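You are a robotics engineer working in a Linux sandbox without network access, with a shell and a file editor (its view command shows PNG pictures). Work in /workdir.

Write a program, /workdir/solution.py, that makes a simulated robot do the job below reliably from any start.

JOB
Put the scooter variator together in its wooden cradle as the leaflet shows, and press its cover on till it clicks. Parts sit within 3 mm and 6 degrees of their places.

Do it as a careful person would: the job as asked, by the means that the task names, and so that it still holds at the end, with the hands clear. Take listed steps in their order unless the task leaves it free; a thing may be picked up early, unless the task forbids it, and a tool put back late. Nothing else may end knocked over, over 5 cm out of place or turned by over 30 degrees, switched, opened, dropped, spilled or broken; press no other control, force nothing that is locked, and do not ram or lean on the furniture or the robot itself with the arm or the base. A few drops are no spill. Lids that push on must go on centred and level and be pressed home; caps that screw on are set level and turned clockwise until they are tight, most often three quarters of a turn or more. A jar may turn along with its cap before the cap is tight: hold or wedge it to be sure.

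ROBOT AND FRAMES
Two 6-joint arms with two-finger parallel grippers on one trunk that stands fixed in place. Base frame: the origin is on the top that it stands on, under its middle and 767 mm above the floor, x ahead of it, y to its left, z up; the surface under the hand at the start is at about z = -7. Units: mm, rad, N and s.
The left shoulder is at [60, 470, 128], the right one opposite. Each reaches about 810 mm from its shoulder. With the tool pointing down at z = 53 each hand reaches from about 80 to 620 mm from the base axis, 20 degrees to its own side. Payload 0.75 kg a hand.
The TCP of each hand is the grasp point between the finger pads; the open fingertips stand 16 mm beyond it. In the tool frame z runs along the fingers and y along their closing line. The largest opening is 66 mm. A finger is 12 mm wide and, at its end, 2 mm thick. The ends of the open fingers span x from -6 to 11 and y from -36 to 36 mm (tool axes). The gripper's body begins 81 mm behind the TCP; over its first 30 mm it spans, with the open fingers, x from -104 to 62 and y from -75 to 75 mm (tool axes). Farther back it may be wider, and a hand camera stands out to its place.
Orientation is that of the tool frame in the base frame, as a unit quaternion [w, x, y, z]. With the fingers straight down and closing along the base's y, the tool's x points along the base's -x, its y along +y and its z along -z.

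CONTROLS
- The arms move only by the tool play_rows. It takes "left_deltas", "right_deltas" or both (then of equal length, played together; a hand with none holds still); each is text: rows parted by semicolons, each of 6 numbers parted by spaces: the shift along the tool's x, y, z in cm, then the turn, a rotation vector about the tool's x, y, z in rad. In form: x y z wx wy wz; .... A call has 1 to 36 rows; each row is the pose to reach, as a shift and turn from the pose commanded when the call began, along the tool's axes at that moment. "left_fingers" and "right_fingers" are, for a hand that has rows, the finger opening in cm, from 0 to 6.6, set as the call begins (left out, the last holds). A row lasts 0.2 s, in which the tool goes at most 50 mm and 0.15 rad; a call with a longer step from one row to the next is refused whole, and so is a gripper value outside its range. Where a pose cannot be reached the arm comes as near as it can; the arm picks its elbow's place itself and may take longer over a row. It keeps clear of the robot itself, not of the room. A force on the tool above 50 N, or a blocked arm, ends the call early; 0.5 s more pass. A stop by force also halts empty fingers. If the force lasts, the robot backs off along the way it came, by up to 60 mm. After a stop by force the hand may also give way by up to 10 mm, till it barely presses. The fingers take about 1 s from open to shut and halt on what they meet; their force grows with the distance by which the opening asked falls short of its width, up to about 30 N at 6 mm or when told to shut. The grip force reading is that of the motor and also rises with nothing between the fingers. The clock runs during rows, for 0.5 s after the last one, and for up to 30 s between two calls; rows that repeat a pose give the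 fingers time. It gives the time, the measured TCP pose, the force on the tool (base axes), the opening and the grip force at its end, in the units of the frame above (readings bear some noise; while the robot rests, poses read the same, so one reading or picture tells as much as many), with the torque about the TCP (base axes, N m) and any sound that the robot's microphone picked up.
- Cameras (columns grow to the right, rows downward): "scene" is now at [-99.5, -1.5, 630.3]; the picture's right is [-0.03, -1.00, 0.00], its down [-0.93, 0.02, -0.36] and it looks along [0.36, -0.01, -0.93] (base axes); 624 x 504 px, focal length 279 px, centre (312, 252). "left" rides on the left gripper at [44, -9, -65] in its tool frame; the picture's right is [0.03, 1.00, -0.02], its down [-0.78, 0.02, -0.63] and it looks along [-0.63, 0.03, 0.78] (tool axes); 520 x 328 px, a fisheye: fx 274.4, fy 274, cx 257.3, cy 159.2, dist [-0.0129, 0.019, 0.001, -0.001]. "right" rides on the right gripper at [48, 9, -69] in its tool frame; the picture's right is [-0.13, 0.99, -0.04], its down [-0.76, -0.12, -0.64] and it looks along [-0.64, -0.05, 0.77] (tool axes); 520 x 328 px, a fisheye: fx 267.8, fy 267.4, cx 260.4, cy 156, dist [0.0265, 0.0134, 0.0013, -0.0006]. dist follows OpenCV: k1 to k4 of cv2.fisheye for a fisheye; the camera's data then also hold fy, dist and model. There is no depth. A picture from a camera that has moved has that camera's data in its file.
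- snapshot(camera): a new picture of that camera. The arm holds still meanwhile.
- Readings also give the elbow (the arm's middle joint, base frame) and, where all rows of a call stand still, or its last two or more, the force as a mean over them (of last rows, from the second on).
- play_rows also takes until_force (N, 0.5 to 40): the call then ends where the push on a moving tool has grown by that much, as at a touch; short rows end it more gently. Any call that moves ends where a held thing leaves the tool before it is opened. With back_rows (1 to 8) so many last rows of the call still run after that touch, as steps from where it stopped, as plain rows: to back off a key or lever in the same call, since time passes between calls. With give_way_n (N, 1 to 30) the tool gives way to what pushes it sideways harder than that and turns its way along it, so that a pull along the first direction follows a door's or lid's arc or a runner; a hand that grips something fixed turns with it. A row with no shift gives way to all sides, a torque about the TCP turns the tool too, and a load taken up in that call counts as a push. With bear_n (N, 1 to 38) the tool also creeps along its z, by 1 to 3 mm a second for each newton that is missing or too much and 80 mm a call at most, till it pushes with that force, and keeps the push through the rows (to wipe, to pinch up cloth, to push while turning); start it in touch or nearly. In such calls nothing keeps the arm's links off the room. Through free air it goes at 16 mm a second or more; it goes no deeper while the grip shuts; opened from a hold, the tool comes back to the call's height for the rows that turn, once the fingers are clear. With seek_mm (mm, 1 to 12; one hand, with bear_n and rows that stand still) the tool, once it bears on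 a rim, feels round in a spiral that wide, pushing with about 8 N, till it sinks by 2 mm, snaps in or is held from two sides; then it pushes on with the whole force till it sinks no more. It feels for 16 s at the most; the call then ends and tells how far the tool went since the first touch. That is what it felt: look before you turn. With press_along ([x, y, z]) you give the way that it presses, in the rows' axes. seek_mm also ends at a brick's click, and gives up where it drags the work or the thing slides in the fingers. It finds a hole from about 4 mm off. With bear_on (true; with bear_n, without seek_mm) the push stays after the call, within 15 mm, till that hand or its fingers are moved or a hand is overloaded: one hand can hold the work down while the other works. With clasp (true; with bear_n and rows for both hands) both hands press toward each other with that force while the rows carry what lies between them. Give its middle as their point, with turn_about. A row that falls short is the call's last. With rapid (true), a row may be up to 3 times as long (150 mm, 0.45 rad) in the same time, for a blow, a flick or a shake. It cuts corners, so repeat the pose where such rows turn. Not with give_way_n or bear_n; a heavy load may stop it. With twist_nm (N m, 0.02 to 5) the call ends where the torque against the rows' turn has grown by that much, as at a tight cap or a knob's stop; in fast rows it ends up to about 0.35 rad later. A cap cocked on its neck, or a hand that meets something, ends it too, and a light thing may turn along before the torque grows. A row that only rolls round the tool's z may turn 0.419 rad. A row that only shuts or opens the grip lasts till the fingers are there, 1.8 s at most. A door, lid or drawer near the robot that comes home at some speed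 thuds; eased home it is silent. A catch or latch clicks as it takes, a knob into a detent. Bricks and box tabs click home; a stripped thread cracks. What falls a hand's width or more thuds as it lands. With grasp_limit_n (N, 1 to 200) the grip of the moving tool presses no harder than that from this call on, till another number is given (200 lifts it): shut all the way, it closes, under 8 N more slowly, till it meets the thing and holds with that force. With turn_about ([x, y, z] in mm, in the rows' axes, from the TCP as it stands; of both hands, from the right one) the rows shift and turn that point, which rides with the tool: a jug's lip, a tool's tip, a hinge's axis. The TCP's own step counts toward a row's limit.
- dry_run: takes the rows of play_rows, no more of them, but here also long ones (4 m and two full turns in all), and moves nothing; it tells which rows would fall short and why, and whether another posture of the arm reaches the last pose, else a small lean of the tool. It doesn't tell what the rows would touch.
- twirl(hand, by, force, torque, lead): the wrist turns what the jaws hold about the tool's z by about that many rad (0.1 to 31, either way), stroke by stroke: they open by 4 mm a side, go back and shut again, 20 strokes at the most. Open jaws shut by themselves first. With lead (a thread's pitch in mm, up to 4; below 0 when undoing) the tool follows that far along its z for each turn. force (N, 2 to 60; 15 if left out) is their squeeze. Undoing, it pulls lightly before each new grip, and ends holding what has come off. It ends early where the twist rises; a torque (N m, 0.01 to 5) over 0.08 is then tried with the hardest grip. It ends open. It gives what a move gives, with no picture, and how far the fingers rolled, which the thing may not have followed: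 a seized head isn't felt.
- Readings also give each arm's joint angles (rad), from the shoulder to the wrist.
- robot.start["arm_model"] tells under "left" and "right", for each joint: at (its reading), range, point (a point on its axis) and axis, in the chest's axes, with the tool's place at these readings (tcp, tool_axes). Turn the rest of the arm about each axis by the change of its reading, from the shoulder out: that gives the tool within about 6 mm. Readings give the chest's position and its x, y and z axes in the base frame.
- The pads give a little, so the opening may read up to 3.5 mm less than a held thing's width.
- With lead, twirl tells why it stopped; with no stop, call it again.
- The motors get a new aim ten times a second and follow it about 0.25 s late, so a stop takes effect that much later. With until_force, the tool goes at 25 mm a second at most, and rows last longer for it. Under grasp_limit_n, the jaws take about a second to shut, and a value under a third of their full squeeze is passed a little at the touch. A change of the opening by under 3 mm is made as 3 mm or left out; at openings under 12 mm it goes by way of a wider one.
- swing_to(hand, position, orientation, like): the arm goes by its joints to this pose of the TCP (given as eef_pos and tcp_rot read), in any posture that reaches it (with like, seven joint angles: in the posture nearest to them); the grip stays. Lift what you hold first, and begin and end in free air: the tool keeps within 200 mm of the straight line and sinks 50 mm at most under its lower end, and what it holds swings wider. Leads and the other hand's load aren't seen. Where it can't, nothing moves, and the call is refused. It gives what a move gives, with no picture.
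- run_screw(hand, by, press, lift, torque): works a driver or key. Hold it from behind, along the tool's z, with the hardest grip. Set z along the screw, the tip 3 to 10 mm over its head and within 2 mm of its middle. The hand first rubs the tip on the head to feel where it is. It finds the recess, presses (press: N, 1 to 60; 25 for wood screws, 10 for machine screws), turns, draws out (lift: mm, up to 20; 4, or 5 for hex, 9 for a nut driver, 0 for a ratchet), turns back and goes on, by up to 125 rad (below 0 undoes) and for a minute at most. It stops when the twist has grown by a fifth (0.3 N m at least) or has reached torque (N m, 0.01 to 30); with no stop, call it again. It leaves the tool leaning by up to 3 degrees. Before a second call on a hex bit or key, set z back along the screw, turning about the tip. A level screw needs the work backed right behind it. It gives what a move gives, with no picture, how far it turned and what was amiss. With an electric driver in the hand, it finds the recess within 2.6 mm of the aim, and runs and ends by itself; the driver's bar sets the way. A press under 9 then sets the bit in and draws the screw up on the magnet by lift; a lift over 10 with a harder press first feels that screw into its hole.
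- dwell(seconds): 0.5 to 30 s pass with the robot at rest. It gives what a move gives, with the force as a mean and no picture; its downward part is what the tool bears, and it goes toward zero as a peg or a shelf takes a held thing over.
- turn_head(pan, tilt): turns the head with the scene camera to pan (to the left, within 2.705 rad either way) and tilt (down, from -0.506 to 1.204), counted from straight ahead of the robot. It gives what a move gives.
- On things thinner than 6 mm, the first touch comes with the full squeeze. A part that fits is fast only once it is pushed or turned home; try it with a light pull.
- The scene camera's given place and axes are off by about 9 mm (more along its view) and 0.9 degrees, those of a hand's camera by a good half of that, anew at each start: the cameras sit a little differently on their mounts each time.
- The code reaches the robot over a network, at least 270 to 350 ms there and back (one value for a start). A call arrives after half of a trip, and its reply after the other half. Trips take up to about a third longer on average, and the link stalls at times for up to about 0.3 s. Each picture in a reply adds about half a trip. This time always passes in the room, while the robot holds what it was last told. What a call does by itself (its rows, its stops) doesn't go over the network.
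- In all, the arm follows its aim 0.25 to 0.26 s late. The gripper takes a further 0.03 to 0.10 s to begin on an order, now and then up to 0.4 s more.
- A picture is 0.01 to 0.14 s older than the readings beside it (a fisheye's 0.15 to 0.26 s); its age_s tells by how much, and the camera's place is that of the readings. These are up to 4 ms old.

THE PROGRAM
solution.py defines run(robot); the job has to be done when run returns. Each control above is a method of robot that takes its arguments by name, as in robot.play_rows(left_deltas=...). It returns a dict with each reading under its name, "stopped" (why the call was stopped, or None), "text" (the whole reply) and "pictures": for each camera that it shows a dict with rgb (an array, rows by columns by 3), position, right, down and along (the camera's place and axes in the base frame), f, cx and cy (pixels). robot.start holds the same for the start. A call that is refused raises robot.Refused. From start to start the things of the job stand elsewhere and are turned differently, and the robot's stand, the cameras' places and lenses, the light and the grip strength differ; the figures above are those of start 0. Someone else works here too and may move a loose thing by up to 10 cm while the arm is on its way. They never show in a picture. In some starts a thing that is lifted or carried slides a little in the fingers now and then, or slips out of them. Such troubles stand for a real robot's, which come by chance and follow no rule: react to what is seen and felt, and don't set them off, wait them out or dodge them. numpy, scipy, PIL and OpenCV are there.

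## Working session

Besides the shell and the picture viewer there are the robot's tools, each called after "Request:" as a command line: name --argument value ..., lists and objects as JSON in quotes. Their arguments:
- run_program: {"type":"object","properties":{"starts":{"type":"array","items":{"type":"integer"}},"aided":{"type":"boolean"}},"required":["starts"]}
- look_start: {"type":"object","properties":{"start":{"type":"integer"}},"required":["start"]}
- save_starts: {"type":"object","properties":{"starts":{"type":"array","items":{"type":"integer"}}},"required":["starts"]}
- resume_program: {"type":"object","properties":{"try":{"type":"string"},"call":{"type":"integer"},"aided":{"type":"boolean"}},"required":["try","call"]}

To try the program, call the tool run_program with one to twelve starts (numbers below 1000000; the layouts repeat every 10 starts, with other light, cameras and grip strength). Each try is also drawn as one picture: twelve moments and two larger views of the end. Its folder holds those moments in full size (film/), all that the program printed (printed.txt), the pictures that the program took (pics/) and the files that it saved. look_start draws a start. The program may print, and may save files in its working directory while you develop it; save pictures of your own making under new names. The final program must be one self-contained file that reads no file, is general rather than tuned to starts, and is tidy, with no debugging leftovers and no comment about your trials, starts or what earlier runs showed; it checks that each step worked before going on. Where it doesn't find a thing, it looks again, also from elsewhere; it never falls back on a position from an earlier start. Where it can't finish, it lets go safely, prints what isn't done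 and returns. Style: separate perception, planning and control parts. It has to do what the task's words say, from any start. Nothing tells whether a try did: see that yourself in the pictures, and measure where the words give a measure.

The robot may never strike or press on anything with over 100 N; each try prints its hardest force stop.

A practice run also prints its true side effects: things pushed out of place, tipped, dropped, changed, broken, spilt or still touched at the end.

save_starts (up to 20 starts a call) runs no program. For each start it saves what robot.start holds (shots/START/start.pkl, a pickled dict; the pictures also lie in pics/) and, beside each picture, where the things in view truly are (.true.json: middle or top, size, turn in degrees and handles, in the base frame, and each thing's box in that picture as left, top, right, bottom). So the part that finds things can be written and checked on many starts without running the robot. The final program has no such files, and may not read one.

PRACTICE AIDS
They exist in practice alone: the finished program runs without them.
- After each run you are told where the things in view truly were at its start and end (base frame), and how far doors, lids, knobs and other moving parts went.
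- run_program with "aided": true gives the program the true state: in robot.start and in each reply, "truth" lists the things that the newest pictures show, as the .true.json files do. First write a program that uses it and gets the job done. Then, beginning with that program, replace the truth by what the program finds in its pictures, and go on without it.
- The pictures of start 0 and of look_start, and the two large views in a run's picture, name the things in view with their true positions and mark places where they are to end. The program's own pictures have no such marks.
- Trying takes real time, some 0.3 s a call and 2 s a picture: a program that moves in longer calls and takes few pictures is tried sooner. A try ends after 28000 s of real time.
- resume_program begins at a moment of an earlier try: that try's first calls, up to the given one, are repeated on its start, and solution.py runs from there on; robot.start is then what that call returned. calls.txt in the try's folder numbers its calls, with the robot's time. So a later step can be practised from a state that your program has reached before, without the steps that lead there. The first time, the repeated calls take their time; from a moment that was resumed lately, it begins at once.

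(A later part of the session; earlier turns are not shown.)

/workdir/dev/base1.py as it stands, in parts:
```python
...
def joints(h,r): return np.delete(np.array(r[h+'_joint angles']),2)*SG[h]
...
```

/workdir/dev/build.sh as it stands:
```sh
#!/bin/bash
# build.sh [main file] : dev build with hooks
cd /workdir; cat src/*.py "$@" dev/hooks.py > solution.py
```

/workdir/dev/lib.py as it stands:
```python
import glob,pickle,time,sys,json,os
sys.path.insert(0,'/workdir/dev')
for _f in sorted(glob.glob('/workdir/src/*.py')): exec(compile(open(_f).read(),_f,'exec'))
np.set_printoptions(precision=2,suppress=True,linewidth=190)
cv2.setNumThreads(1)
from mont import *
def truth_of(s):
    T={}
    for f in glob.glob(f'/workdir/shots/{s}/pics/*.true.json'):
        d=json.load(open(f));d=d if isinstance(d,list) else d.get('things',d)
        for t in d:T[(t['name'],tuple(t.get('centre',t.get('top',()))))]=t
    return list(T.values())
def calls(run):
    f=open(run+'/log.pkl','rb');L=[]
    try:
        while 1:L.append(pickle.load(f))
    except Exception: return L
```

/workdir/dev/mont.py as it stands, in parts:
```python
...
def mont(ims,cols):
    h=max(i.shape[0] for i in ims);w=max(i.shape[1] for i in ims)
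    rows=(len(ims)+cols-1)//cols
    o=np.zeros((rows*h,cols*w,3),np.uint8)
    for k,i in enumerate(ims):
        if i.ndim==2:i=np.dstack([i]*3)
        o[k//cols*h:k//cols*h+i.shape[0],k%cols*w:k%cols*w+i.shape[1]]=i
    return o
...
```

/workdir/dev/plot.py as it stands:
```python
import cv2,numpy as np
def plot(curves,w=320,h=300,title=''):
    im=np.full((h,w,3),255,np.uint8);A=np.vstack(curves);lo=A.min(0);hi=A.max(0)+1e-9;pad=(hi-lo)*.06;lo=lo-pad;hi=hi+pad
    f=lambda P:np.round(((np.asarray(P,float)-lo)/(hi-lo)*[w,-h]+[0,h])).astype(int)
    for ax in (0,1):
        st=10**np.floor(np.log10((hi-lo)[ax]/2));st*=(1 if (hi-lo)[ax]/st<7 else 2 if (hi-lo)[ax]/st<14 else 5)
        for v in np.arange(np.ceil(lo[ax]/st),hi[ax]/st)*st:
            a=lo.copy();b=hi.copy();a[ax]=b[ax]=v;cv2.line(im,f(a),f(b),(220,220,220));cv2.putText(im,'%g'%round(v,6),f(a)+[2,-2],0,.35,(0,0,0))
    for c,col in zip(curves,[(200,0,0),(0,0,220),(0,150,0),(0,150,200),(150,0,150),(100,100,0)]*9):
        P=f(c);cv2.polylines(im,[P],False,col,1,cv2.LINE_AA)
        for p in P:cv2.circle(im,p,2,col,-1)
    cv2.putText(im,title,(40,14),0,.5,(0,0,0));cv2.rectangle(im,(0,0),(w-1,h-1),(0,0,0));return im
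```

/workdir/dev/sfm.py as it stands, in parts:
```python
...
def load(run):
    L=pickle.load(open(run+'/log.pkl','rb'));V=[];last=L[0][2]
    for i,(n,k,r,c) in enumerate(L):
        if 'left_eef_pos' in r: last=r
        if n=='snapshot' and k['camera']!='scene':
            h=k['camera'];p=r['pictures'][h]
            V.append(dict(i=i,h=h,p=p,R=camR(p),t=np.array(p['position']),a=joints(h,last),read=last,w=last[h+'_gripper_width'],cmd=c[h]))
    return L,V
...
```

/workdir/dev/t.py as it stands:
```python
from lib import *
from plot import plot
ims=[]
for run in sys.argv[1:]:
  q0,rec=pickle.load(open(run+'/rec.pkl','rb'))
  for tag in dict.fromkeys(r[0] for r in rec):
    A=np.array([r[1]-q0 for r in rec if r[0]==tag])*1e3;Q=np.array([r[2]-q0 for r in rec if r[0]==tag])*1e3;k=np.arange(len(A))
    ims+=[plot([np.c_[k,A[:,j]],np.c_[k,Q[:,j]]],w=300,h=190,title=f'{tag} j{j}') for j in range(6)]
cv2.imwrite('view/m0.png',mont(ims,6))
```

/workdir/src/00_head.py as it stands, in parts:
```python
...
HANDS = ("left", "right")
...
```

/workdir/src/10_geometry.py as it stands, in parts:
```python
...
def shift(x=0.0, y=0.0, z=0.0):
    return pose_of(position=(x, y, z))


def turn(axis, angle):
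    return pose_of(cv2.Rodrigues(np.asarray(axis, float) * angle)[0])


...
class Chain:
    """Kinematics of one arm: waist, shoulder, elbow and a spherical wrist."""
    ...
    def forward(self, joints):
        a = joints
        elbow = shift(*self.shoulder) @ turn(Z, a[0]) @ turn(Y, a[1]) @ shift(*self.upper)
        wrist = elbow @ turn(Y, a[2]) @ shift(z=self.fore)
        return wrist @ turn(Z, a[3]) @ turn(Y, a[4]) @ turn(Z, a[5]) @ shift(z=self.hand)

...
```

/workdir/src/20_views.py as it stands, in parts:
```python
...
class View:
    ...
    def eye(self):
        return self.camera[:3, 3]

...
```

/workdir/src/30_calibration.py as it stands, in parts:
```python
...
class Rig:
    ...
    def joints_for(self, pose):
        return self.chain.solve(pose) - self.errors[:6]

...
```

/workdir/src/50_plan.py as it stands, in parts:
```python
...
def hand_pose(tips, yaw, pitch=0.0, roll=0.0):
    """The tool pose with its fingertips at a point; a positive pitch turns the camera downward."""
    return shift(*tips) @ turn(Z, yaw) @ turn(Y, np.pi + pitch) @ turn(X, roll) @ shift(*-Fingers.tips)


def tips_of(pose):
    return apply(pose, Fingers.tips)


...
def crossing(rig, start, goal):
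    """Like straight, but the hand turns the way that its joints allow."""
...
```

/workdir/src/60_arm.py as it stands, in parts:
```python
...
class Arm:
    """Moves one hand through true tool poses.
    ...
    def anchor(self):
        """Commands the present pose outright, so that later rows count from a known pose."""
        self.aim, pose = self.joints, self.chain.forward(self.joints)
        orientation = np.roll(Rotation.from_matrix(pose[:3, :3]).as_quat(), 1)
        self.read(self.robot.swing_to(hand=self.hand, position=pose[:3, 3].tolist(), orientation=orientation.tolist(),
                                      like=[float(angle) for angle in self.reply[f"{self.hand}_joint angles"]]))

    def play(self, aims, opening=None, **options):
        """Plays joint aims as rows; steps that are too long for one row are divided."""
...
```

Request:
run_program --starts '[20,30,40]' --aided true

```text
start 20: the program ran to its end; ended at 165 s after 153 calls; force stops 0; side effects: none; picture: runs/009_start20/film.png
truly, at the start (base frame, mm): yellow roller middle [248.0, 234.0, 13.0], turned 179.0 degrees; yellow roller middle [248.0, 169.0, 13.0], turned 179.0 degrees; yellow roller middle [247.0, 139.0, 13.0], turned 179.0 degrees; yellow roller middle [288.0, 228.0, 13.0], turned 176.0 degrees; yellow roller middle [377.0, 274.0, 13.0], turned 153.0 degrees; yellow roller middle [304.0, 138.0, 13.0], turned -1.0 degrees; ramp plate middle [251.0, -104.0, 20.0], turned 58.0 degrees; slide piece middle [168.0, 73.0, -1.0], turned -55.0 degrees; slide piece middle [329.0, 175.0, 11.0], turned -12.0 degrees; slide piece middle [157.0, 97.0, 0.0], turned -15.0 degrees; variator cover middle [334.0, -180.0, 19.0], turned -83.0 degrees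; variator pulley middle [302.0, 24.0, 25.0], turned -91.0 degrees; blue parts board middle [302.0, 24.0, 5.0], turned -91.0 degrees; variator leaflet middle [523.0, 10.0, 131.0], turned -91.0 degrees; cylinder head middle [745.0, 147.0, 47.0], turned -90.0 degrees
truly, at the end (base frame, mm): yellow roller middle [248.0, 234.0, 13.0], turned 179.0 degrees; yellow roller middle [248.0, 169.0, 13.0], turned 179.0 degrees; yellow roller middle [247.0, 139.0, 13.0], turned 179.0 degrees; yellow roller middle [288.0, 228.0, 13.0], turned 176.0 degrees; yellow roller middle [377.0, 274.0, 13.0], turned 153.0 degrees; yellow roller middle [304.0, 138.0, 13.0], turned -1.0 degrees; ramp plate middle [251.0, -104.0, 20.0], turned 58.0 degrees; slide piece middle [168.0, 73.0, -1.0], turned -55.0 degrees; slide piece middle [329.0, 175.0, 11.0], turned -12.0 degrees; variator cover middle [334.0, -180.0, 19.0], turned -83.0 degrees; variator pulley middle [302.0, 24.0, 25.0], turned -91.0 degrees; blue parts board middle [302.0, 24.0, 5.0], turned -91.0 degrees; rag middle [268.0, -411.0, 11.0], its own corners [[264.0, -400.0, 3.0], [294.0, -427.0, -7.0], [428.0, -399.0, -6.0], [206.0, -329.0, -1.0]], 45% lying open; variator leaflet middle [523.0, 10.0, 131.0], turned -91.0 degrees

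start 30: the program ran to its end; ended at 161 s after 153 calls; force stops 0; side effects: none; picture: runs/009_start30/film.png
truly, at the start (base frame, mm): yellow roller middle [248.0, 234.0, 13.0], turned 179.0 degrees; yellow roller middle [248.0, 169.0, 13.0], turned 179.0 degrees; yellow roller middle [247.0, 139.0, 13.0], turned 179.0 degrees; yellow roller middle [288.0, 228.0, 13.0], turned 176.0 degrees; yellow roller middle [377.0, 274.0, 13.0], turned 153.0 degrees; yellow roller middle [304.0, 138.0, 13.0], turned -1.0 degrees; ramp plate middle [251.0, -104.0, 20.0], turned 58.0 degrees; slide piece middle [179.0, 64.0, 0.0], turned -75.0 degrees; slide piece middle [329.0, 175.0, 11.0], turned -12.0 degrees; slide piece middle [174.0, 80.0, 0.0], turned 101.0 degrees; variator cover middle [334.0, -180.0, 19.0], turned -83.0 degrees; variator pulley middle [302.0, 24.0, 25.0], turned -91.0 degrees; blue parts board middle [302.0, 24.0, 5.0], turned -91.0 degrees; variator leaflet middle [523.0, 10.0, 131.0], turned -91.0 degrees; rag middle [268.0, -411.0, 11.0], its own corners [[264.0, -400.0, 3.0], [294.0, -427.0, -7.0], [428.0, -399.0, -6.0], [206.0, -329.0, -1.0]], 45% lying open
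truly, at the end (base frame, mm): yellow roller middle [248.0, 234.0, 13.0], turned 179.0 degrees; yellow roller middle [248.0, 169.0, 13.0], turned 179.0 degrees; yellow roller middle [247.0, 139.0, 13.0], turned 179.0 degrees; yellow roller middle [288.0, 228.0, 13.0], turned 176.0 degrees; yellow roller middle [377.0, 274.0, 13.0], turned 153.0 degrees; yellow roller middle [304.0, 138.0, 13.0], turned -1.0 degrees; ramp plate middle [251.0, -104.0, 20.0], turned 58.0 degrees; slide piece middle [179.0, 64.0, 0.0], turned -75.0 degrees; slide piece middle [329.0, 175.0, 11.0], turned -12.0 degrees; slide piece middle [174.0, 80.0, 0.0], turned 101.0 degrees; variator cover middle [334.0, -180.0, 19.0], turned -83.0 degrees; variator pulley middle [302.0, 24.0, 25.0], turned -91.0 degrees; blue parts board middle [302.0, 24.0, 5.0], turned -91.0 degrees; rag middle [268.0, -411.0, 11.0], its own corners [[264.0, -400.0, 3.0], [294.0, -427.0, -7.0], [428.0, -399.0, -6.0], [206.0, -329.0, -1.0]], 45% lying open; variator leaflet middle [523.0, 10.0, 131.0], turned -91.0 degrees

start 40: the program ran to its end; ended at 181 s after 53 calls; force stops 0; side effects: none; picture: runs/009_start40/film.png
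truly, at the start (base frame, mm): yellow roller middle [248.0, 234.0, 13.0], turned 179.0 degrees; yellow roller middle [248.0, 169.0, 13.0], turned 179.0 degrees; yellow roller middle [247.0, 139.0, 13.0], turned 179.0 degrees; yellow roller middle [288.0, 228.0, 13.0], turned 176.0 degrees; yellow roller middle [377.0, 274.0, 13.0], turned 153.0 degrees; yellow roller middle [304.0, 138.0, 13.0], turned -1.0 degrees; ramp plate middle [251.0, -104.0, 20.0], turned 58.0 degrees; slide piece middle [176.0, 73.0, 0.0], turned 6.0 degrees; slide piece middle [329.0, 175.0, 11.0], turned -12.0 degrees; slide piece middle [152.0, 96.0, -1.0], turned -51.0 degrees; variator cover middle [334.0, -180.0, 19.0], turned -83.0 degrees; variator pulley middle [302.0, 24.0, 25.0], turned -91.0 degrees; variator leaflet middle [523.0, 10.0, 131.0], turned -91.0 degrees; blue parts board middle [302.0, 24.0, 5.0], turned -91.0 degrees; rag middle [268.0, -411.0, 11.0], its own corners [[264.0, -400.0, 3.0], [294.0, -427.0, -7.0], [428.0, -399.0, -6.0], [206.0, -329.0, -1.0]], 45% lying open
truly, at the end (base frame, mm): yellow roller middle [248.0, 234.0, 13.0], turned 179.0 degrees; yellow roller middle [248.0, 169.0, 13.0], turned 179.0 degrees; yellow roller middle [247.0, 139.0, 13.0], turned 179.0 degrees; yellow roller middle [288.0, 228.0, 13.0], turned 176.0 degrees; yellow roller middle [377.0, 274.0, 13.0], turned 153.0 degrees; yellow roller middle [304.0, 138.0, 13.0], turned -1.0 degrees; ramp plate middle [251.0, -104.0, 20.0], turned 58.0 degrees; slide piece middle [176.0, 73.0, 0.0], turned 6.0 degrees; slide piece middle [329.0, 175.0, 11.0], turned -12.0 degrees; slide piece middle [152.0, 96.0, -1.0], turned -51.0 degrees; variator cover middle [334.0, -180.0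, 19.0], turned -83.0 degrees; variator pulley middle [302.0, 24.0, 25.0], turned -91.0 degrees; blue parts board middle [302.0, 24.0, 5.0], turned -91.0 degrees; rag middle [268.0, -411.0, 11.0], its own corners [[264.0, -400.0, 3.0], [294.0, -427.0, -7.0], [428.0, -399.0, -6.0], [206.0, -329.0, -1.0]], 45% lying open; variator leaflet middle [523.0, 10.0, 131.0], turned -91.0 degrees
```

```bash
cd /workdir && python3 dev/t.py runs/009_*
```

```text
(no output)
```

View /workdir/view/m0.png

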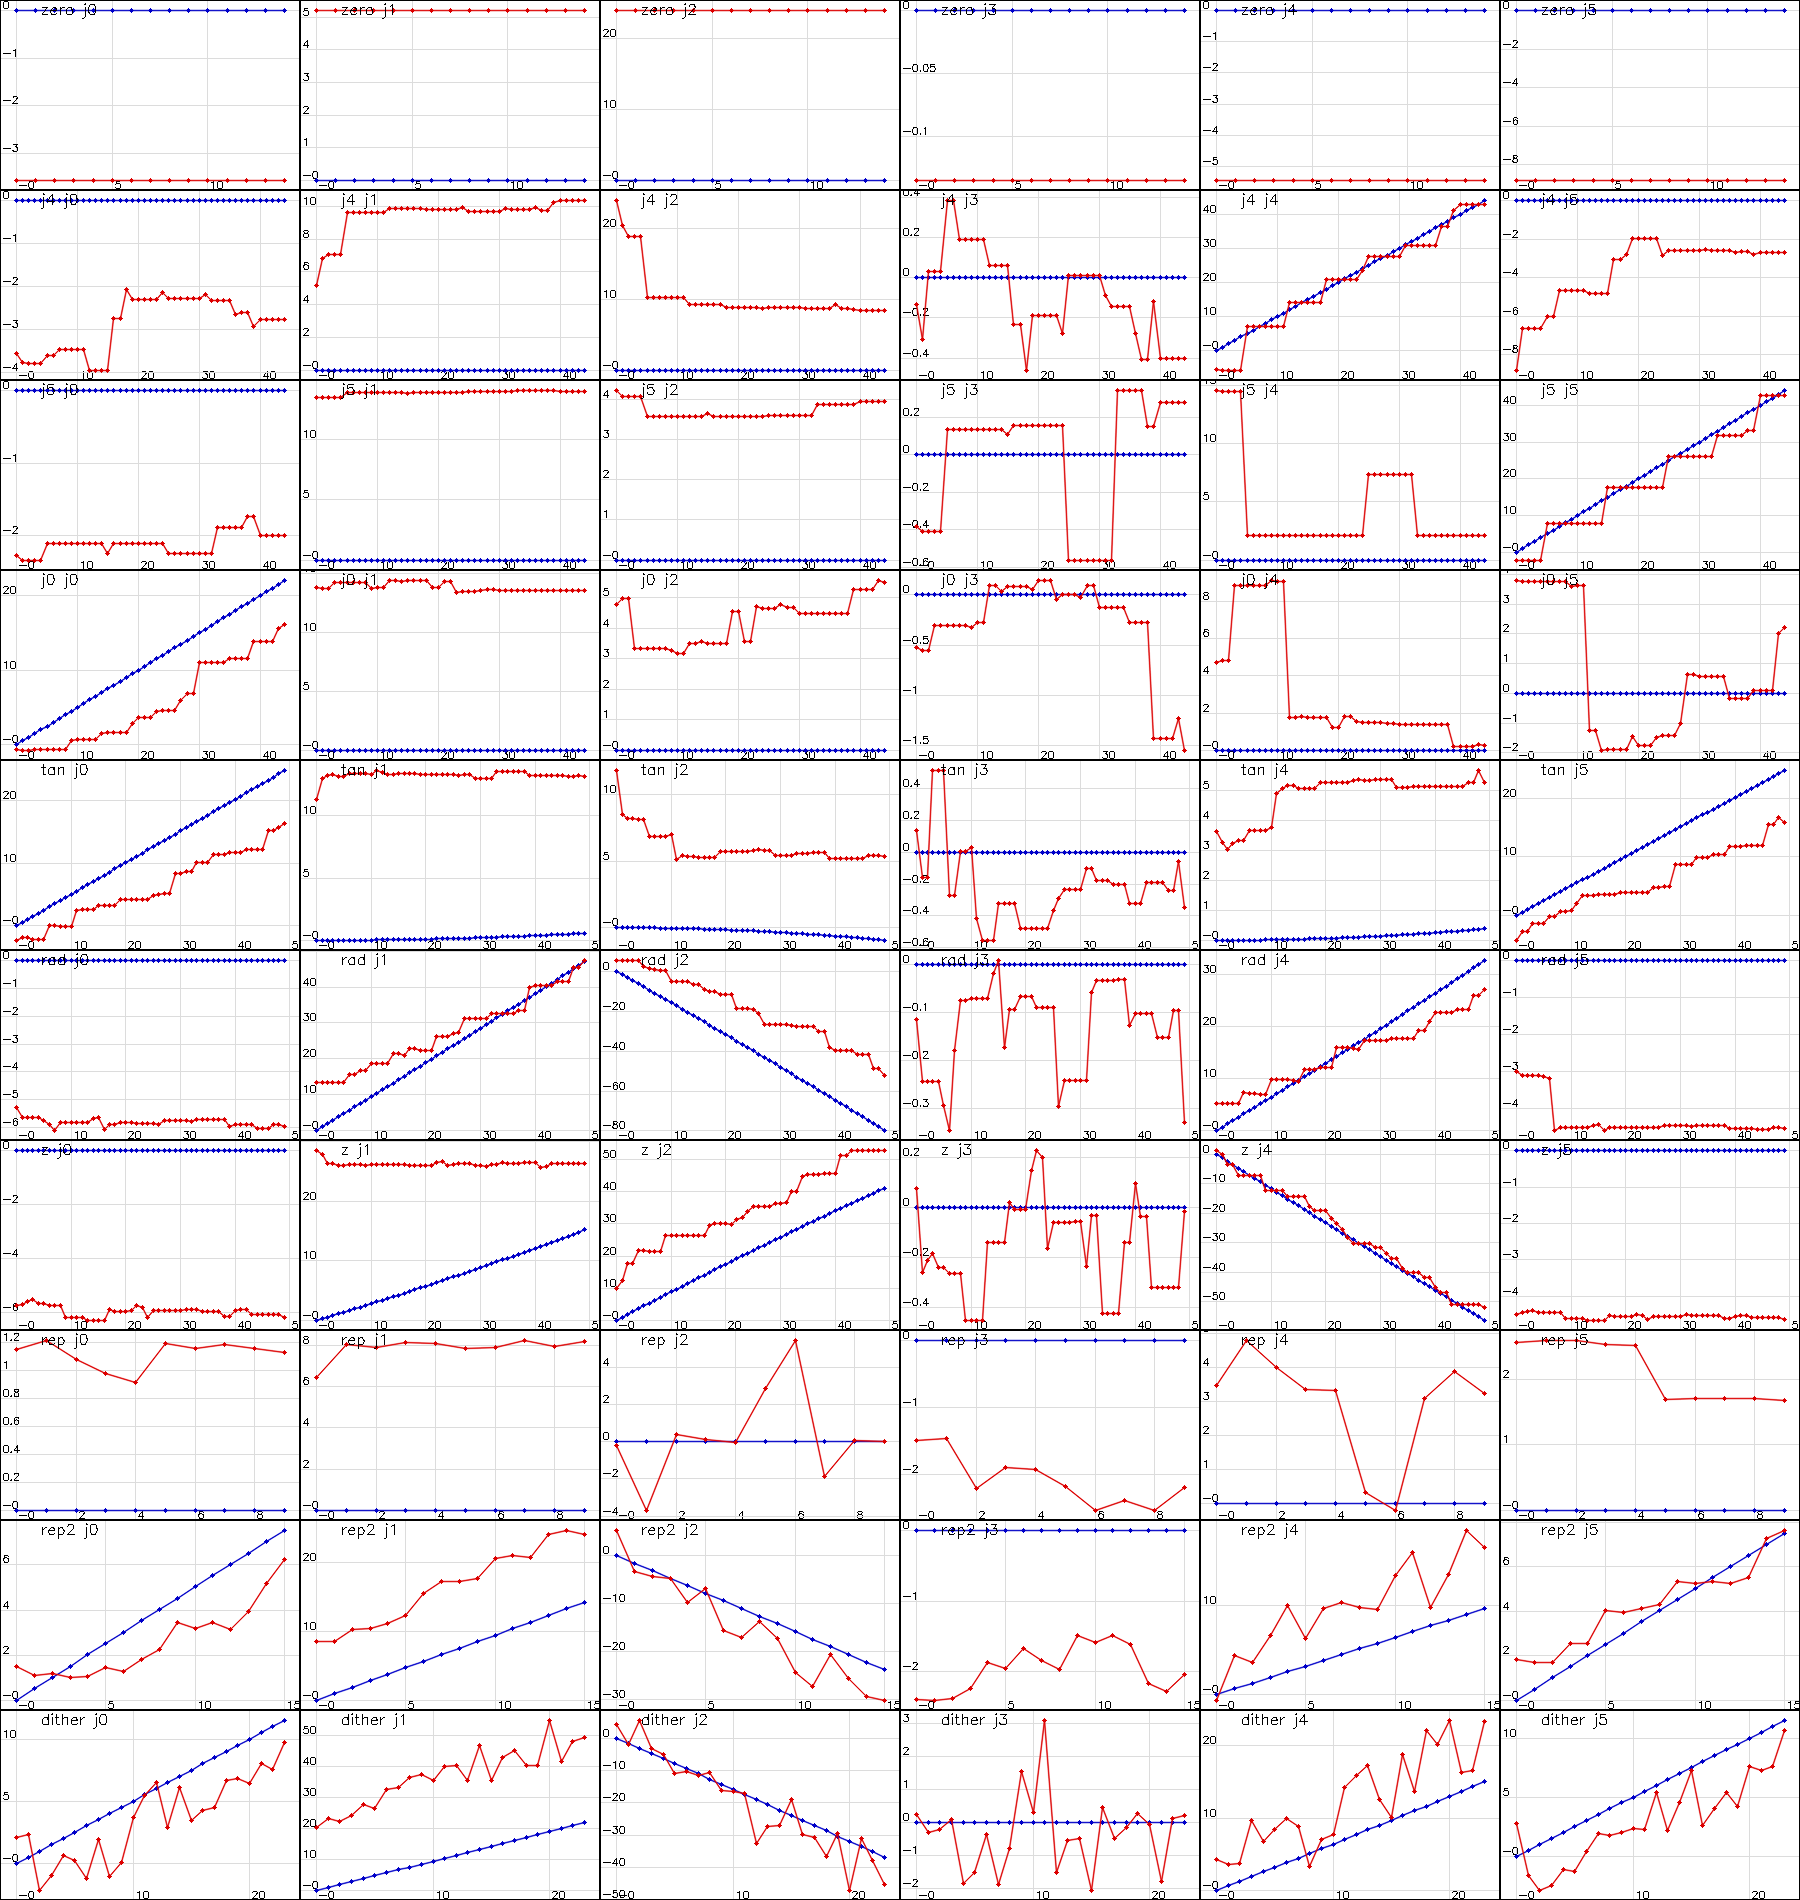

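```bash
cd /workdir && cat > dev/t.py <<'E'
from lib import *
np.set_printoptions(formatter={'float':lambda x:'%6.2f'%x})
for run in sys.argv[1:3]:
  q0,rec=pickle.load(open(run+'/rec.pkl','rb'));L=calls(run);ch=Chain(L[0][2],'left');L=L[-len(rec):]
  for i in range(1,len(rec)):
    t,a,q=rec[i];d=(q-rec[i-1][2])*1e3
    if abs(d).max()>0.01 and t in('j4','j5','tan','z'): print(t,i,ch.forward(a)[:3,3],d,tips_of(ch.forward(q))-tips_of(ch.forward(rec[i-1][2])),L[i][2]['left_wrist_force'])
E
python3 dev/t.py runs/009_*
```

```text
j4 16 [281.18  27.12 106.00] [ -0.20   1.63  -3.44  -0.18  -0.37   2.20] [  0.31  -0.91   0.19] [-4.5, 10.2, -1.1]
j4 17 [281.10  27.30 106.00] [ -0.03   0.27  -1.62   0.34   0.04  -0.04] [  0.24  -0.36   0.33] [-4.8, 9.3, -1.2]
j4 20 [280.83  27.84 106.00] [  0.18   2.51  -8.66   0.35  12.73   0.62] [ -0.06   0.49   1.35] [-5.4, 9.2, -1.1]
j4 22 [280.65  28.20 106.00] [  0.15  -0.00  -0.00  -0.19  -0.00   1.39] [  0.03   0.02  -0.00] [-0.7, 1.9, 0.8]
j4 27 [280.20  29.09 106.01] [ -0.49   0.24  -0.93  -0.13   7.18  -0.16] [ -0.82   1.05   0.22] [-3.5, 7.4, 0.2]
j4 31 [279.85  29.80 106.03] [  1.21  -0.00   0.00  -0.29   0.00   1.75] [  0.47   0.24  -0.00] [0.5, -0.5, 1.4]
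j4 33 [279.67  30.16 106.03] [  0.67  -0.07  -0.41  -0.23   6.68   0.25] [ -0.34   1.31   0.22] [-3.5, 7.1, -1.4]
j4 34 [279.58  30.34 106.04] [ -0.21   0.00  -0.00   0.27   0.00   0.84] [ -0.04  -0.02  -0.00] [-2.1, 3.3, -0.6]
j4 39 [279.13  31.23 106.06] [  0.15   0.15  -0.22  -0.09   2.76  -0.88] [ -0.19   0.51   0.02] [-2.3, 4.4, -0.8]
j4 40 [279.04  31.41 106.06] [ -0.15  -0.25   0.15   0.29   3.90   0.28] [ -0.39   0.78   0.13] [-4.0, 7.6, -1.6]
j4 46 [278.51  32.48 106.10] [  0.11   0.19  -0.12  -0.10   3.21   0.04] [ -0.27   0.61  -0.02] [-4.6, 6.0, -1.2]
j4 47 [278.42  32.66 106.10] [ -0.13  -0.04   0.07  -0.05   0.05  -0.04] [ -0.08  -0.01  -0.00] [-0.8, 2.6, 0.3]
j4 51 [278.06  33.38 106.13] [ -0.33   0.10   0.44  -0.13   0.10  -0.11] [ -0.24   0.05  -0.17] [-2.2, 2.1, 0.0]
j4 52 [277.97  33.56 106.14] [  0.04  -0.19  -0.55  -0.13   5.52   0.02] [ -0.47   0.92   0.32] [-2.8, 5.2, -0.6]
j4 54 [277.79  33.91 106.15] [ -0.33   0.53  -0.12   0.29   4.76  -0.14] [ -0.54   0.87  -0.14] [-3.7, 7.1, -0.7]
j4 55 [277.71  34.09 106.16] [  0.17   0.09  -0.11  -0.29   1.83   0.08] [ -0.14   0.34   0.02] [-2.9, 5.2, -0.5]
j5 60 [281.27  26.95 106.00] [  0.49   3.08  -4.24   0.02 -28.42   0.47] [  3.39  -6.29  -0.68] [-4.5, 9.0, -1.7]
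j5 61 [281.27  26.95 106.00] [ -0.07   0.08  -0.14  -0.03  -0.10  -0.02] [ -0.01  -0.07   0.00] [-4.1, 8.5, -0.2]
j5 65 [281.27  26.95 106.00] [  0.24   0.36  -0.50   0.54 -12.32   9.95] [  1.47  -2.37  -0.14] [0.1, -1.2, 0.9]
j5 75 [281.27  26.95 106.00] [ -0.14  -0.04   0.07  -0.03   0.05   9.94] [ -0.05   0.00  -0.00] [-0.1, -1.0, 0.5]
j5 76 [281.27  26.95 106.00] [  0.13   0.04  -0.07   0.05  -0.05   0.04] [  0.08   0.01   0.00] [0.1, -1.1, 0.3]
j5 85 [281.27  26.95 106.00] [ -0.14   0.08   0.03  -0.72   5.26   8.40] [ -0.68   0.94  -0.01] [-4.2, 8.2, -1.2]
j5 93 [281.27  26.95 106.00] [  0.36   0.09   0.27   0.91  -5.25   5.81] [  0.82  -0.77  -0.16] [0.0, -1.1, 1.7]
j5 98 [281.27  26.95 106.00] [  0.15  -0.00  -0.00  -0.19  -0.00   1.39] [  0.03   0.02  -0.00] [0.7, 0.5, 0.8]
j5 100 [281.27  26.95 106.00] [ -0.26  -0.04   0.07   0.13   0.04   9.44] [ -0.07  -0.01  -0.00] [-0.1, -1.2, 1.0]
tan 1 [281.50  27.06 106.00] [  0.41   1.69  -3.26  -0.30  -0.35   1.48] [  0.53  -0.74   0.10] [-4.2, 9.8, -0.4]
tan 2 [281.72  27.17 106.00] [  0.00   0.19  -0.35   0.00  -0.25   0.00] [  0.06  -0.12   0.00] [-4.9, 9.1, -0.6]
tan 3 [281.95  27.28 106.00] [ -0.30   0.07  -0.03   0.67   0.22   1.44] [ -0.02   0.04  -0.02] [-3.8, 6.3, -0.6]
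tan 4 [282.17  27.39 106.00] [ -0.00  -0.14  -0.05   0.00   0.07  -0.00] [  0.00  -0.00   0.08] [-3.6, 8.1, -2.2]
tan 6 [282.62  27.62 106.00] [  2.30   0.27  -1.25  -0.78   0.34   1.23] [  0.98   0.20   0.23] [-4.6, 8.6, -1.5]
tan 8 [283.06  27.84 106.00] [ -0.21   0.00  -0.00   0.28   0.00   0.84] [ -0.04  -0.02  -0.00] [-3.7, 7.2, -0.9]
tan 10 [283.51  28.06 106.00] [  0.07  -0.08   0.14   0.03   0.10   0.02] [  0.01   0.07  -0.00] [-4.7, 8.7, -1.8]
tan 11 [283.73  28.17 106.00] [  2.40   0.28  -1.86  -0.45   1.13   1.23] [  1.08   0.26   0.40] [-4.0, 9.3, -2.1]
tan 12 [283.96  28.29 106.00] [  0.29  -0.15   0.28  -0.14   0.20   1.43] [  0.05   0.15  -0.00] [-4.5, 8.2, -2.3]
tan 13 [284.18  28.40 106.00] [ -0.00  -0.14  -0.05   0.00   0.07  -0.00] [  0.00  -0.00   0.08] [-5.5, 9.6, -1.4]
tan 15 [284.63  28.62 106.00] [  0.59   0.08  -0.14   0.23  -0.10   0.19] [  0.33   0.10   0.00] [-2.3, 2.5, -0.3]
tan 19 [285.52  29.07 106.00] [  0.92  -0.09   0.46  -0.16   0.22   0.32] [  0.29   0.34  -0.09] [-1.3, 2.6, -0.1]
tan 25 [286.87  29.74 106.00] [  0.61  -0.04   0.07   0.11   0.05   0.86] [  0.28   0.17  -0.00] [-0.4, 1.3, 0.7]
tan 26 [287.09  29.85 106.00] [  0.20  -0.04   0.07   0.08   0.05   0.06] [  0.09   0.08  -0.00] [-4.6, 7.6, -1.4]
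tan 27 [287.31  29.96 106.00] [  0.13   0.04  -0.07   0.05  -0.05   0.04] [  0.08   0.01   0.00] [-4.3, 7.7, -2.1]
tan 29 [287.76  30.18 106.00] [  3.27  -0.30  -0.36   0.00   0.06   3.75] [  1.48   0.64   0.25] [-3.9, 7.9, -1.8]
tan 31 [288.21  30.41 106.00] [  0.33   0.00  -0.00   0.13  -0.00   0.10] [  0.17   0.09   0.00] [-4.5, 7.5, -2.0]
tan 33 [288.65  30.63 106.00] [  1.46   0.57   0.18  -0.07  -0.29   1.16] [  0.62   0.33  -0.33] [-0.3, 0.6, 0.9]
tan 36 [289.33  30.97 106.00] [  1.25  -0.03   0.06  -0.03   0.04   0.42] [  0.53   0.30  -0.00] [-0.7, 1.7, 0.6]
tan 39 [290.00  31.30 106.00] [  0.35  -0.27  -0.42  -0.12   0.02   1.45] [  0.19  -0.04   0.25] [-3.0, 7.1, -0.9]
tan 42 [290.67  31.64 106.00] [  0.33   0.00  -0.00   0.13  -0.00   0.10] [  0.17   0.09   0.00] [-4.9, 7.7, -1.4]
tan 46 [291.56  32.08 106.00] [  3.14  -0.10   0.18  -0.05   0.13   3.71] [  1.33   0.77  -0.00] [-2.7, 4.5, -1.3]
tan 48 [292.01  32.31 106.00] [  0.41   0.08   0.02   0.18   0.40   1.06] [  0.17   0.20  -0.04] [-2.1, 2.6, 0.3]
tan 49 [292.23  32.42 106.00] [  0.63  -0.07  -0.03  -0.29  -0.40  -0.70] [  0.26   0.03   0.04] [-0.4, -1.1, 1.7]
z 100 [281.27  26.95 106.00] [  0.20 -18.86  62.43   0.41 -25.89   0.04] [ -4.50   9.58  -8.71] [4.8, -11.6, 0.1]
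z 101 [281.27  26.95 105.60] [  0.03  -0.61   2.48  -0.34  -1.38   0.04] [ -0.21   0.30  -0.42] [5.0, -11.4, -0.4]
z 102 [281.27  26.95 105.20] [  0.13  -1.50   5.11   0.05  -3.27   0.04] [ -0.22   0.62  -0.74] [5.5, -12.2, 0.1]
z 103 [281.27  26.95 104.80] [  0.07  -0.08   0.14   0.03   0.10   0.02] [  0.01   0.07  -0.00] [4.8, -10.6, 0.2]
z 104 [281.27  26.95 104.40] [ -0.13  -0.24   3.93  -0.05  -3.88  -0.04] [ -0.18   0.20  -1.03] [5.6, -11.1, 0.6]
z 106 [281.27  26.95 103.60] [ -0.07   0.07  -0.14  -0.03  -0.10  -0.02] [ -0.01  -0.07   0.00] [4.7, -8.1, -0.6]
z 109 [281.27  26.95 102.40] [ -0.47  -0.17   4.81  -0.19  -4.96  -0.14] [ -0.37   0.14  -1.33] [6.2, -11.2, -0.3]
z 110 [281.27  26.95 102.00] [  0.00   0.14   0.04  -0.00  -0.07   0.00] [ -0.00   0.00  -0.08] [5.8, -11.2, -0.3]
z 113 [281.27  26.95 100.80] [ -0.10   0.04  -0.09   0.31  -1.98  -0.06] [  0.22  -0.39  -0.02] [4.8, -8.7, -0.2]
z 117 [281.27  26.95  99.20] [  0.40  -0.12   3.31   0.16  -3.43   0.12] [  0.12   0.28  -0.91] [4.7, -10.1, 0.1]
z 118 [281.27  26.95  98.80] [ -0.07  -0.01   0.47  -0.03  -1.32  -0.02] [  0.03  -0.15  -0.14] [2.9, -7.4, 0.6]
z 121 [281.27  26.95  97.60] [  0.03  -0.03  -0.23   0.16  -2.69  -0.00] [  0.33  -0.56   0.05] [3.5, -6.5, -0.2]
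z 122 [281.27  26.95  97.20] [  0.20   0.50   1.42   0.08  -1.91   0.06] [  0.09   0.07  -0.66] [4.6, -9.3, 0.6]
z 123 [281.27  26.95  96.80] [ -0.07   0.17   0.84  -0.03  -2.04  -0.02] [  0.05  -0.19  -0.34] [4.1, -8.8, 0.8]
z 124 [281.27  26.95  96.40] [ -0.41  -0.65   1.76  -0.37  -2.39  -0.11] [ -0.22  -0.17  -0.20] [3.7, -8.5, 1.4]
z 125 [281.27  26.95  96.00] [  0.27   0.22   1.64   0.11  -2.26   0.08] [  0.14   0.07  -0.59] [4.2, -8.4, 1.1]
z 126 [281.27  26.95  95.60] [  0.00   0.14   0.04  -0.00  -0.07   0.00] [ -0.00   0.00  -0.08] [4.3, -8.7, 0.7]
z 129 [281.27  26.95  94.40] [  0.00  -0.42   0.90   0.00  -1.38   0.00] [  0.03  -0.06  -0.06] [3.6, -7.0, 0.4]
z 131 [281.27  26.95  93.60] [  0.06  -0.21   0.29  -0.18  -1.96   0.04] [  0.15  -0.32   0.00] [4.2, -7.5, 1.3]
z 132 [281.27  26.95  93.20] [  0.00   0.49   3.28   0.21  -1.76  -0.02] [ -0.22   0.55  -1.18] [3.4, -9.2, 0.5]
z 134 [281.27  26.95  92.40] [ -0.11   0.18   4.81  -0.39  -3.26  -0.00] [ -0.43   0.57  -1.47] [3.7, -8.9, 1.1]
z 135 [281.27  26.95  92.00] [ -0.00  -0.08   0.61  -0.00  -1.23  -0.00] [  0.04  -0.08  -0.15] [2.6, -6.9, 1.0]
z 138 [281.27  26.95  90.80] [ -0.16   0.22   0.20   0.28  -1.99  -0.08] [  0.14  -0.33  -0.18] [3.8, -7.4, 0.5]
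z 140 [281.27  26.95  90.00] [  0.23  -0.03   0.17   0.24  -3.29   0.06] [  0.44  -0.52  -0.07] [3.3, -5.7, 1.4]
z 141 [281.27  26.95  89.60] [  0.03  -0.90   5.49  -0.13  -1.51   0.02] [ -0.55   1.08  -1.11] [3.1, -7.0, 1.3]
z 142 [281.27  26.95  89.20] [  0.00   0.15   0.04  -0.00  -0.08   0.00] [ -0.00   0.00  -0.08] [3.1, -6.7, 0.5]
z 143 [281.27  26.95  88.80] [ -0.20   0.60   1.45  -0.29  -4.15  -0.04] [  0.05  -0.46  -0.74] [3.2, -7.4, 0.3]
z 149 [281.27  26.95  86.40] [ -0.10  -0.03  -0.02   0.31  -1.16  -0.06] [  0.13  -0.22   0.01] [3.0, -6.1, 1.0]
```

```bash
cd /workdir && cat > dev/x2.py <<'E'
def run(robot):
    arms={h:Arm(robot,h) for h in HANDS};rec=[];s=int(_os.getcwd().split('start')[-1])
    a=arms['right'];a.play([a.rig.joints_for(p) for p in crossing(a.rig,a.pose,hand_pose((290,-440,170),0))])
    a=arms['left'];p=hand_pose((280,30,90),-1.1);a.anchor()
    a.play([a.rig.joints_for(p) for p in crossing(a.rig,a.pose,p)]);q0=a.aim.copy();I=np.eye(6);rad=turn(Z,q0[0])[:3,0];tan=np.cross(Z,rad)
    def st(tag,q,n=1,**k): a.play([q]*n,**k);rec.append((tag,a.aim.copy(),a.joints.copy()))
    J=lambda d:a.rig.joints_for(shift(*d)@p)
    try:
      if s==20:
        for k in [*range(30),*range(30,0,-1)]*2: st('j5',q0+I[5]*k*.001)
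        for k in range(30): st('j5x4',q0+I[5]*k*.001,4)
      if s==30:
        for k in range(30): st('j5 give',q0+I[5]*k*.001,give_way_n=30)
        for k in range(40): st('tan give',J(tan*k*.25),give_way_n=30)
        for k in range(30): st('j5 until',q0+I[5]*k*.001,until_force=40)
        for k in range(40): st('tan until',J(tan*k*.25),until_force=40)
    finally: _pk.dump((q0,rec),open('rec.pkl','wb'))
E
dev/build.sh dev/x2.py
cat > dev/t.py <<'E'
from lib import *
from plot import plot
ims=[]
for run in sys.argv[1:]:
  q0,rec=pickle.load(open(run+'/rec.pkl','rb'))
  for tag in dict.fromkeys(r[0] for r in rec):
    A=np.array([r[1]-q0 for r in rec if r[0]==tag])*1e3;Q=np.array([r[2]-q0 for r in rec if r[0]==tag])*1e3;k=np.arange(len(A))
    ims+=[plot([np.c_[k,A[:,j]],np.c_[k,Q[:,j]]],w=420,h=190,title=f'{tag} j{j}') for j in (0,3,4,5)]
cv2.imwrite('view/m0.png',mont(ims,4))
E
```

```text
(no output)
```

Request:
run_program --starts '[20,30]' --aided true

```text
start 20: the program ran to its end; ended at 184 s after 153 calls; force stops 0; side effects: none; picture: runs/010_start20/film.png
truly, at the start (base frame, mm): yellow roller middle [248.0, 234.0, 13.0], turned 179.0 degrees; yellow roller middle [248.0, 169.0, 13.0], turned 179.0 degrees; yellow roller middle [247.0, 139.0, 13.0], turned 179.0 degrees; yellow roller middle [288.0, 228.0, 13.0], turned 176.0 degrees; yellow roller middle [377.0, 274.0, 13.0], turned 153.0 degrees; yellow roller middle [304.0, 138.0, 13.0], turned -1.0 degrees; ramp plate middle [251.0, -104.0, 20.0], turned 58.0 degrees; slide piece middle [168.0, 73.0, -1.0], turned -55.0 degrees; slide piece middle [329.0, 175.0, 11.0], turned -12.0 degrees; slide piece middle [157.0, 97.0, 0.0], turned -15.0 degrees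; variator cover middle [334.0, -180.0, 19.0], turned -83.0 degrees; variator pulley middle [302.0, 24.0, 25.0], turned -91.0 degrees; blue parts board middle [302.0, 24.0, 5.0], turned -91.0 degrees; variator leaflet middle [523.0, 10.0, 131.0], turned -91.0 degrees; cylinder head middle [745.0, 147.0, 47.0], turned -90.0 degrees
truly, at the end (base frame, mm): yellow roller middle [248.0, 234.0, 13.0], turned 179.0 degrees; yellow roller middle [248.0, 169.0, 13.0], turned 179.0 degrees; yellow roller middle [247.0, 139.0, 13.0], turned 179.0 degrees; yellow roller middle [288.0, 228.0, 13.0], turned 176.0 degrees; yellow roller middle [377.0, 274.0, 13.0], turned 153.0 degrees; yellow roller middle [304.0, 138.0, 13.0], turned -1.0 degrees; ramp plate middle [251.0, -104.0, 20.0], turned 58.0 degrees; slide piece middle [168.0, 73.0, -1.0], turned -55.0 degrees; slide piece middle [329.0, 175.0, 11.0], turned -12.0 degrees; variator cover middle [334.0, -180.0, 19.0], turned -83.0 degrees; variator pulley middle [302.0, 24.0, 25.0], turned -91.0 degrees; blue parts board middle [302.0, 24.0, 5.0], turned -91.0 degrees; rag middle [268.0, -411.0, 11.0], its own corners [[264.0, -400.0, 3.0], [294.0, -427.0, -7.0], [428.0, -399.0, -6.0], [206.0, -329.0, -1.0]], 45% lying open; variator leaflet middle [523.0, 10.0, 131.0], turned -91.0 degrees

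start 30: the program ran to its end; ended at 151 s after 143 calls; force stops 0; side effects: none; picture: runs/010_start30/film.png
truly, at the start (base frame, mm): yellow roller middle [248.0, 234.0, 13.0], turned 179.0 degrees; yellow roller middle [248.0, 169.0, 13.0], turned 179.0 degrees; yellow roller middle [247.0, 139.0, 13.0], turned 179.0 degrees; yellow roller middle [288.0, 228.0, 13.0], turned 176.0 degrees; yellow roller middle [377.0, 274.0, 13.0], turned 153.0 degrees; yellow roller middle [304.0, 138.0, 13.0], turned -1.0 degrees; ramp plate middle [251.0, -104.0, 20.0], turned 58.0 degrees; slide piece middle [179.0, 64.0, 0.0], turned -75.0 degrees; slide piece middle [329.0, 175.0, 11.0], turned -12.0 degrees; slide piece middle [174.0, 80.0, 0.0], turned 101.0 degrees; variator cover middle [334.0, -180.0, 19.0], turned -83.0 degrees; variator pulley middle [302.0, 24.0, 25.0], turned -91.0 degrees; blue parts board middle [302.0, 24.0, 5.0], turned -91.0 degrees; variator leaflet middle [523.0, 10.0, 131.0], turned -91.0 degrees; rag middle [268.0, -411.0, 11.0], its own corners [[264.0, -400.0, 3.0], [294.0, -427.0, -7.0], [428.0, -399.0, -6.0], [206.0, -329.0, -1.0]], 45% lying open
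truly, at the end (base frame, mm): yellow roller middle [248.0, 234.0, 13.0], turned 179.0 degrees; yellow roller middle [248.0, 169.0, 13.0], turned 179.0 degrees; yellow roller middle [247.0, 139.0, 13.0], turned 179.0 degrees; yellow roller middle [288.0, 228.0, 13.0], turned 176.0 degrees; yellow roller middle [377.0, 274.0, 13.0], turned 153.0 degrees; yellow roller middle [304.0, 138.0, 13.0], turned -1.0 degrees; ramp plate middle [251.0, -104.0, 20.0], turned 58.0 degrees; slide piece middle [179.0, 64.0, 0.0], turned -75.0 degrees; slide piece middle [329.0, 175.0, 11.0], turned -12.0 degrees; slide piece middle [174.0, 80.0, 0.0], turned 101.0 degrees; variator cover middle [334.0, -180.0, 19.0], turned -83.0 degrees; variator pulley middle [302.0, 24.0, 25.0], turned -91.0 degrees; blue parts board middle [302.0, 24.0, 5.0], turned -91.0 degrees; rag middle [268.0, -411.0, 11.0], its own corners [[264.0, -400.0, 3.0], [294.0, -427.0, -7.0], [428.0, -399.0, -6.0], [206.0, -329.0, -1.0]], 45% lying open; variator leaflet middle [523.0, 10.0, 131.0], turned -91.0 degrees
```

```bash
cd /workdir && python3 dev/t.py runs/010_*; cut -c1-250 runs/010_start30/log.txt | head -5
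```

```text
[143 151] end; cpu 0
```

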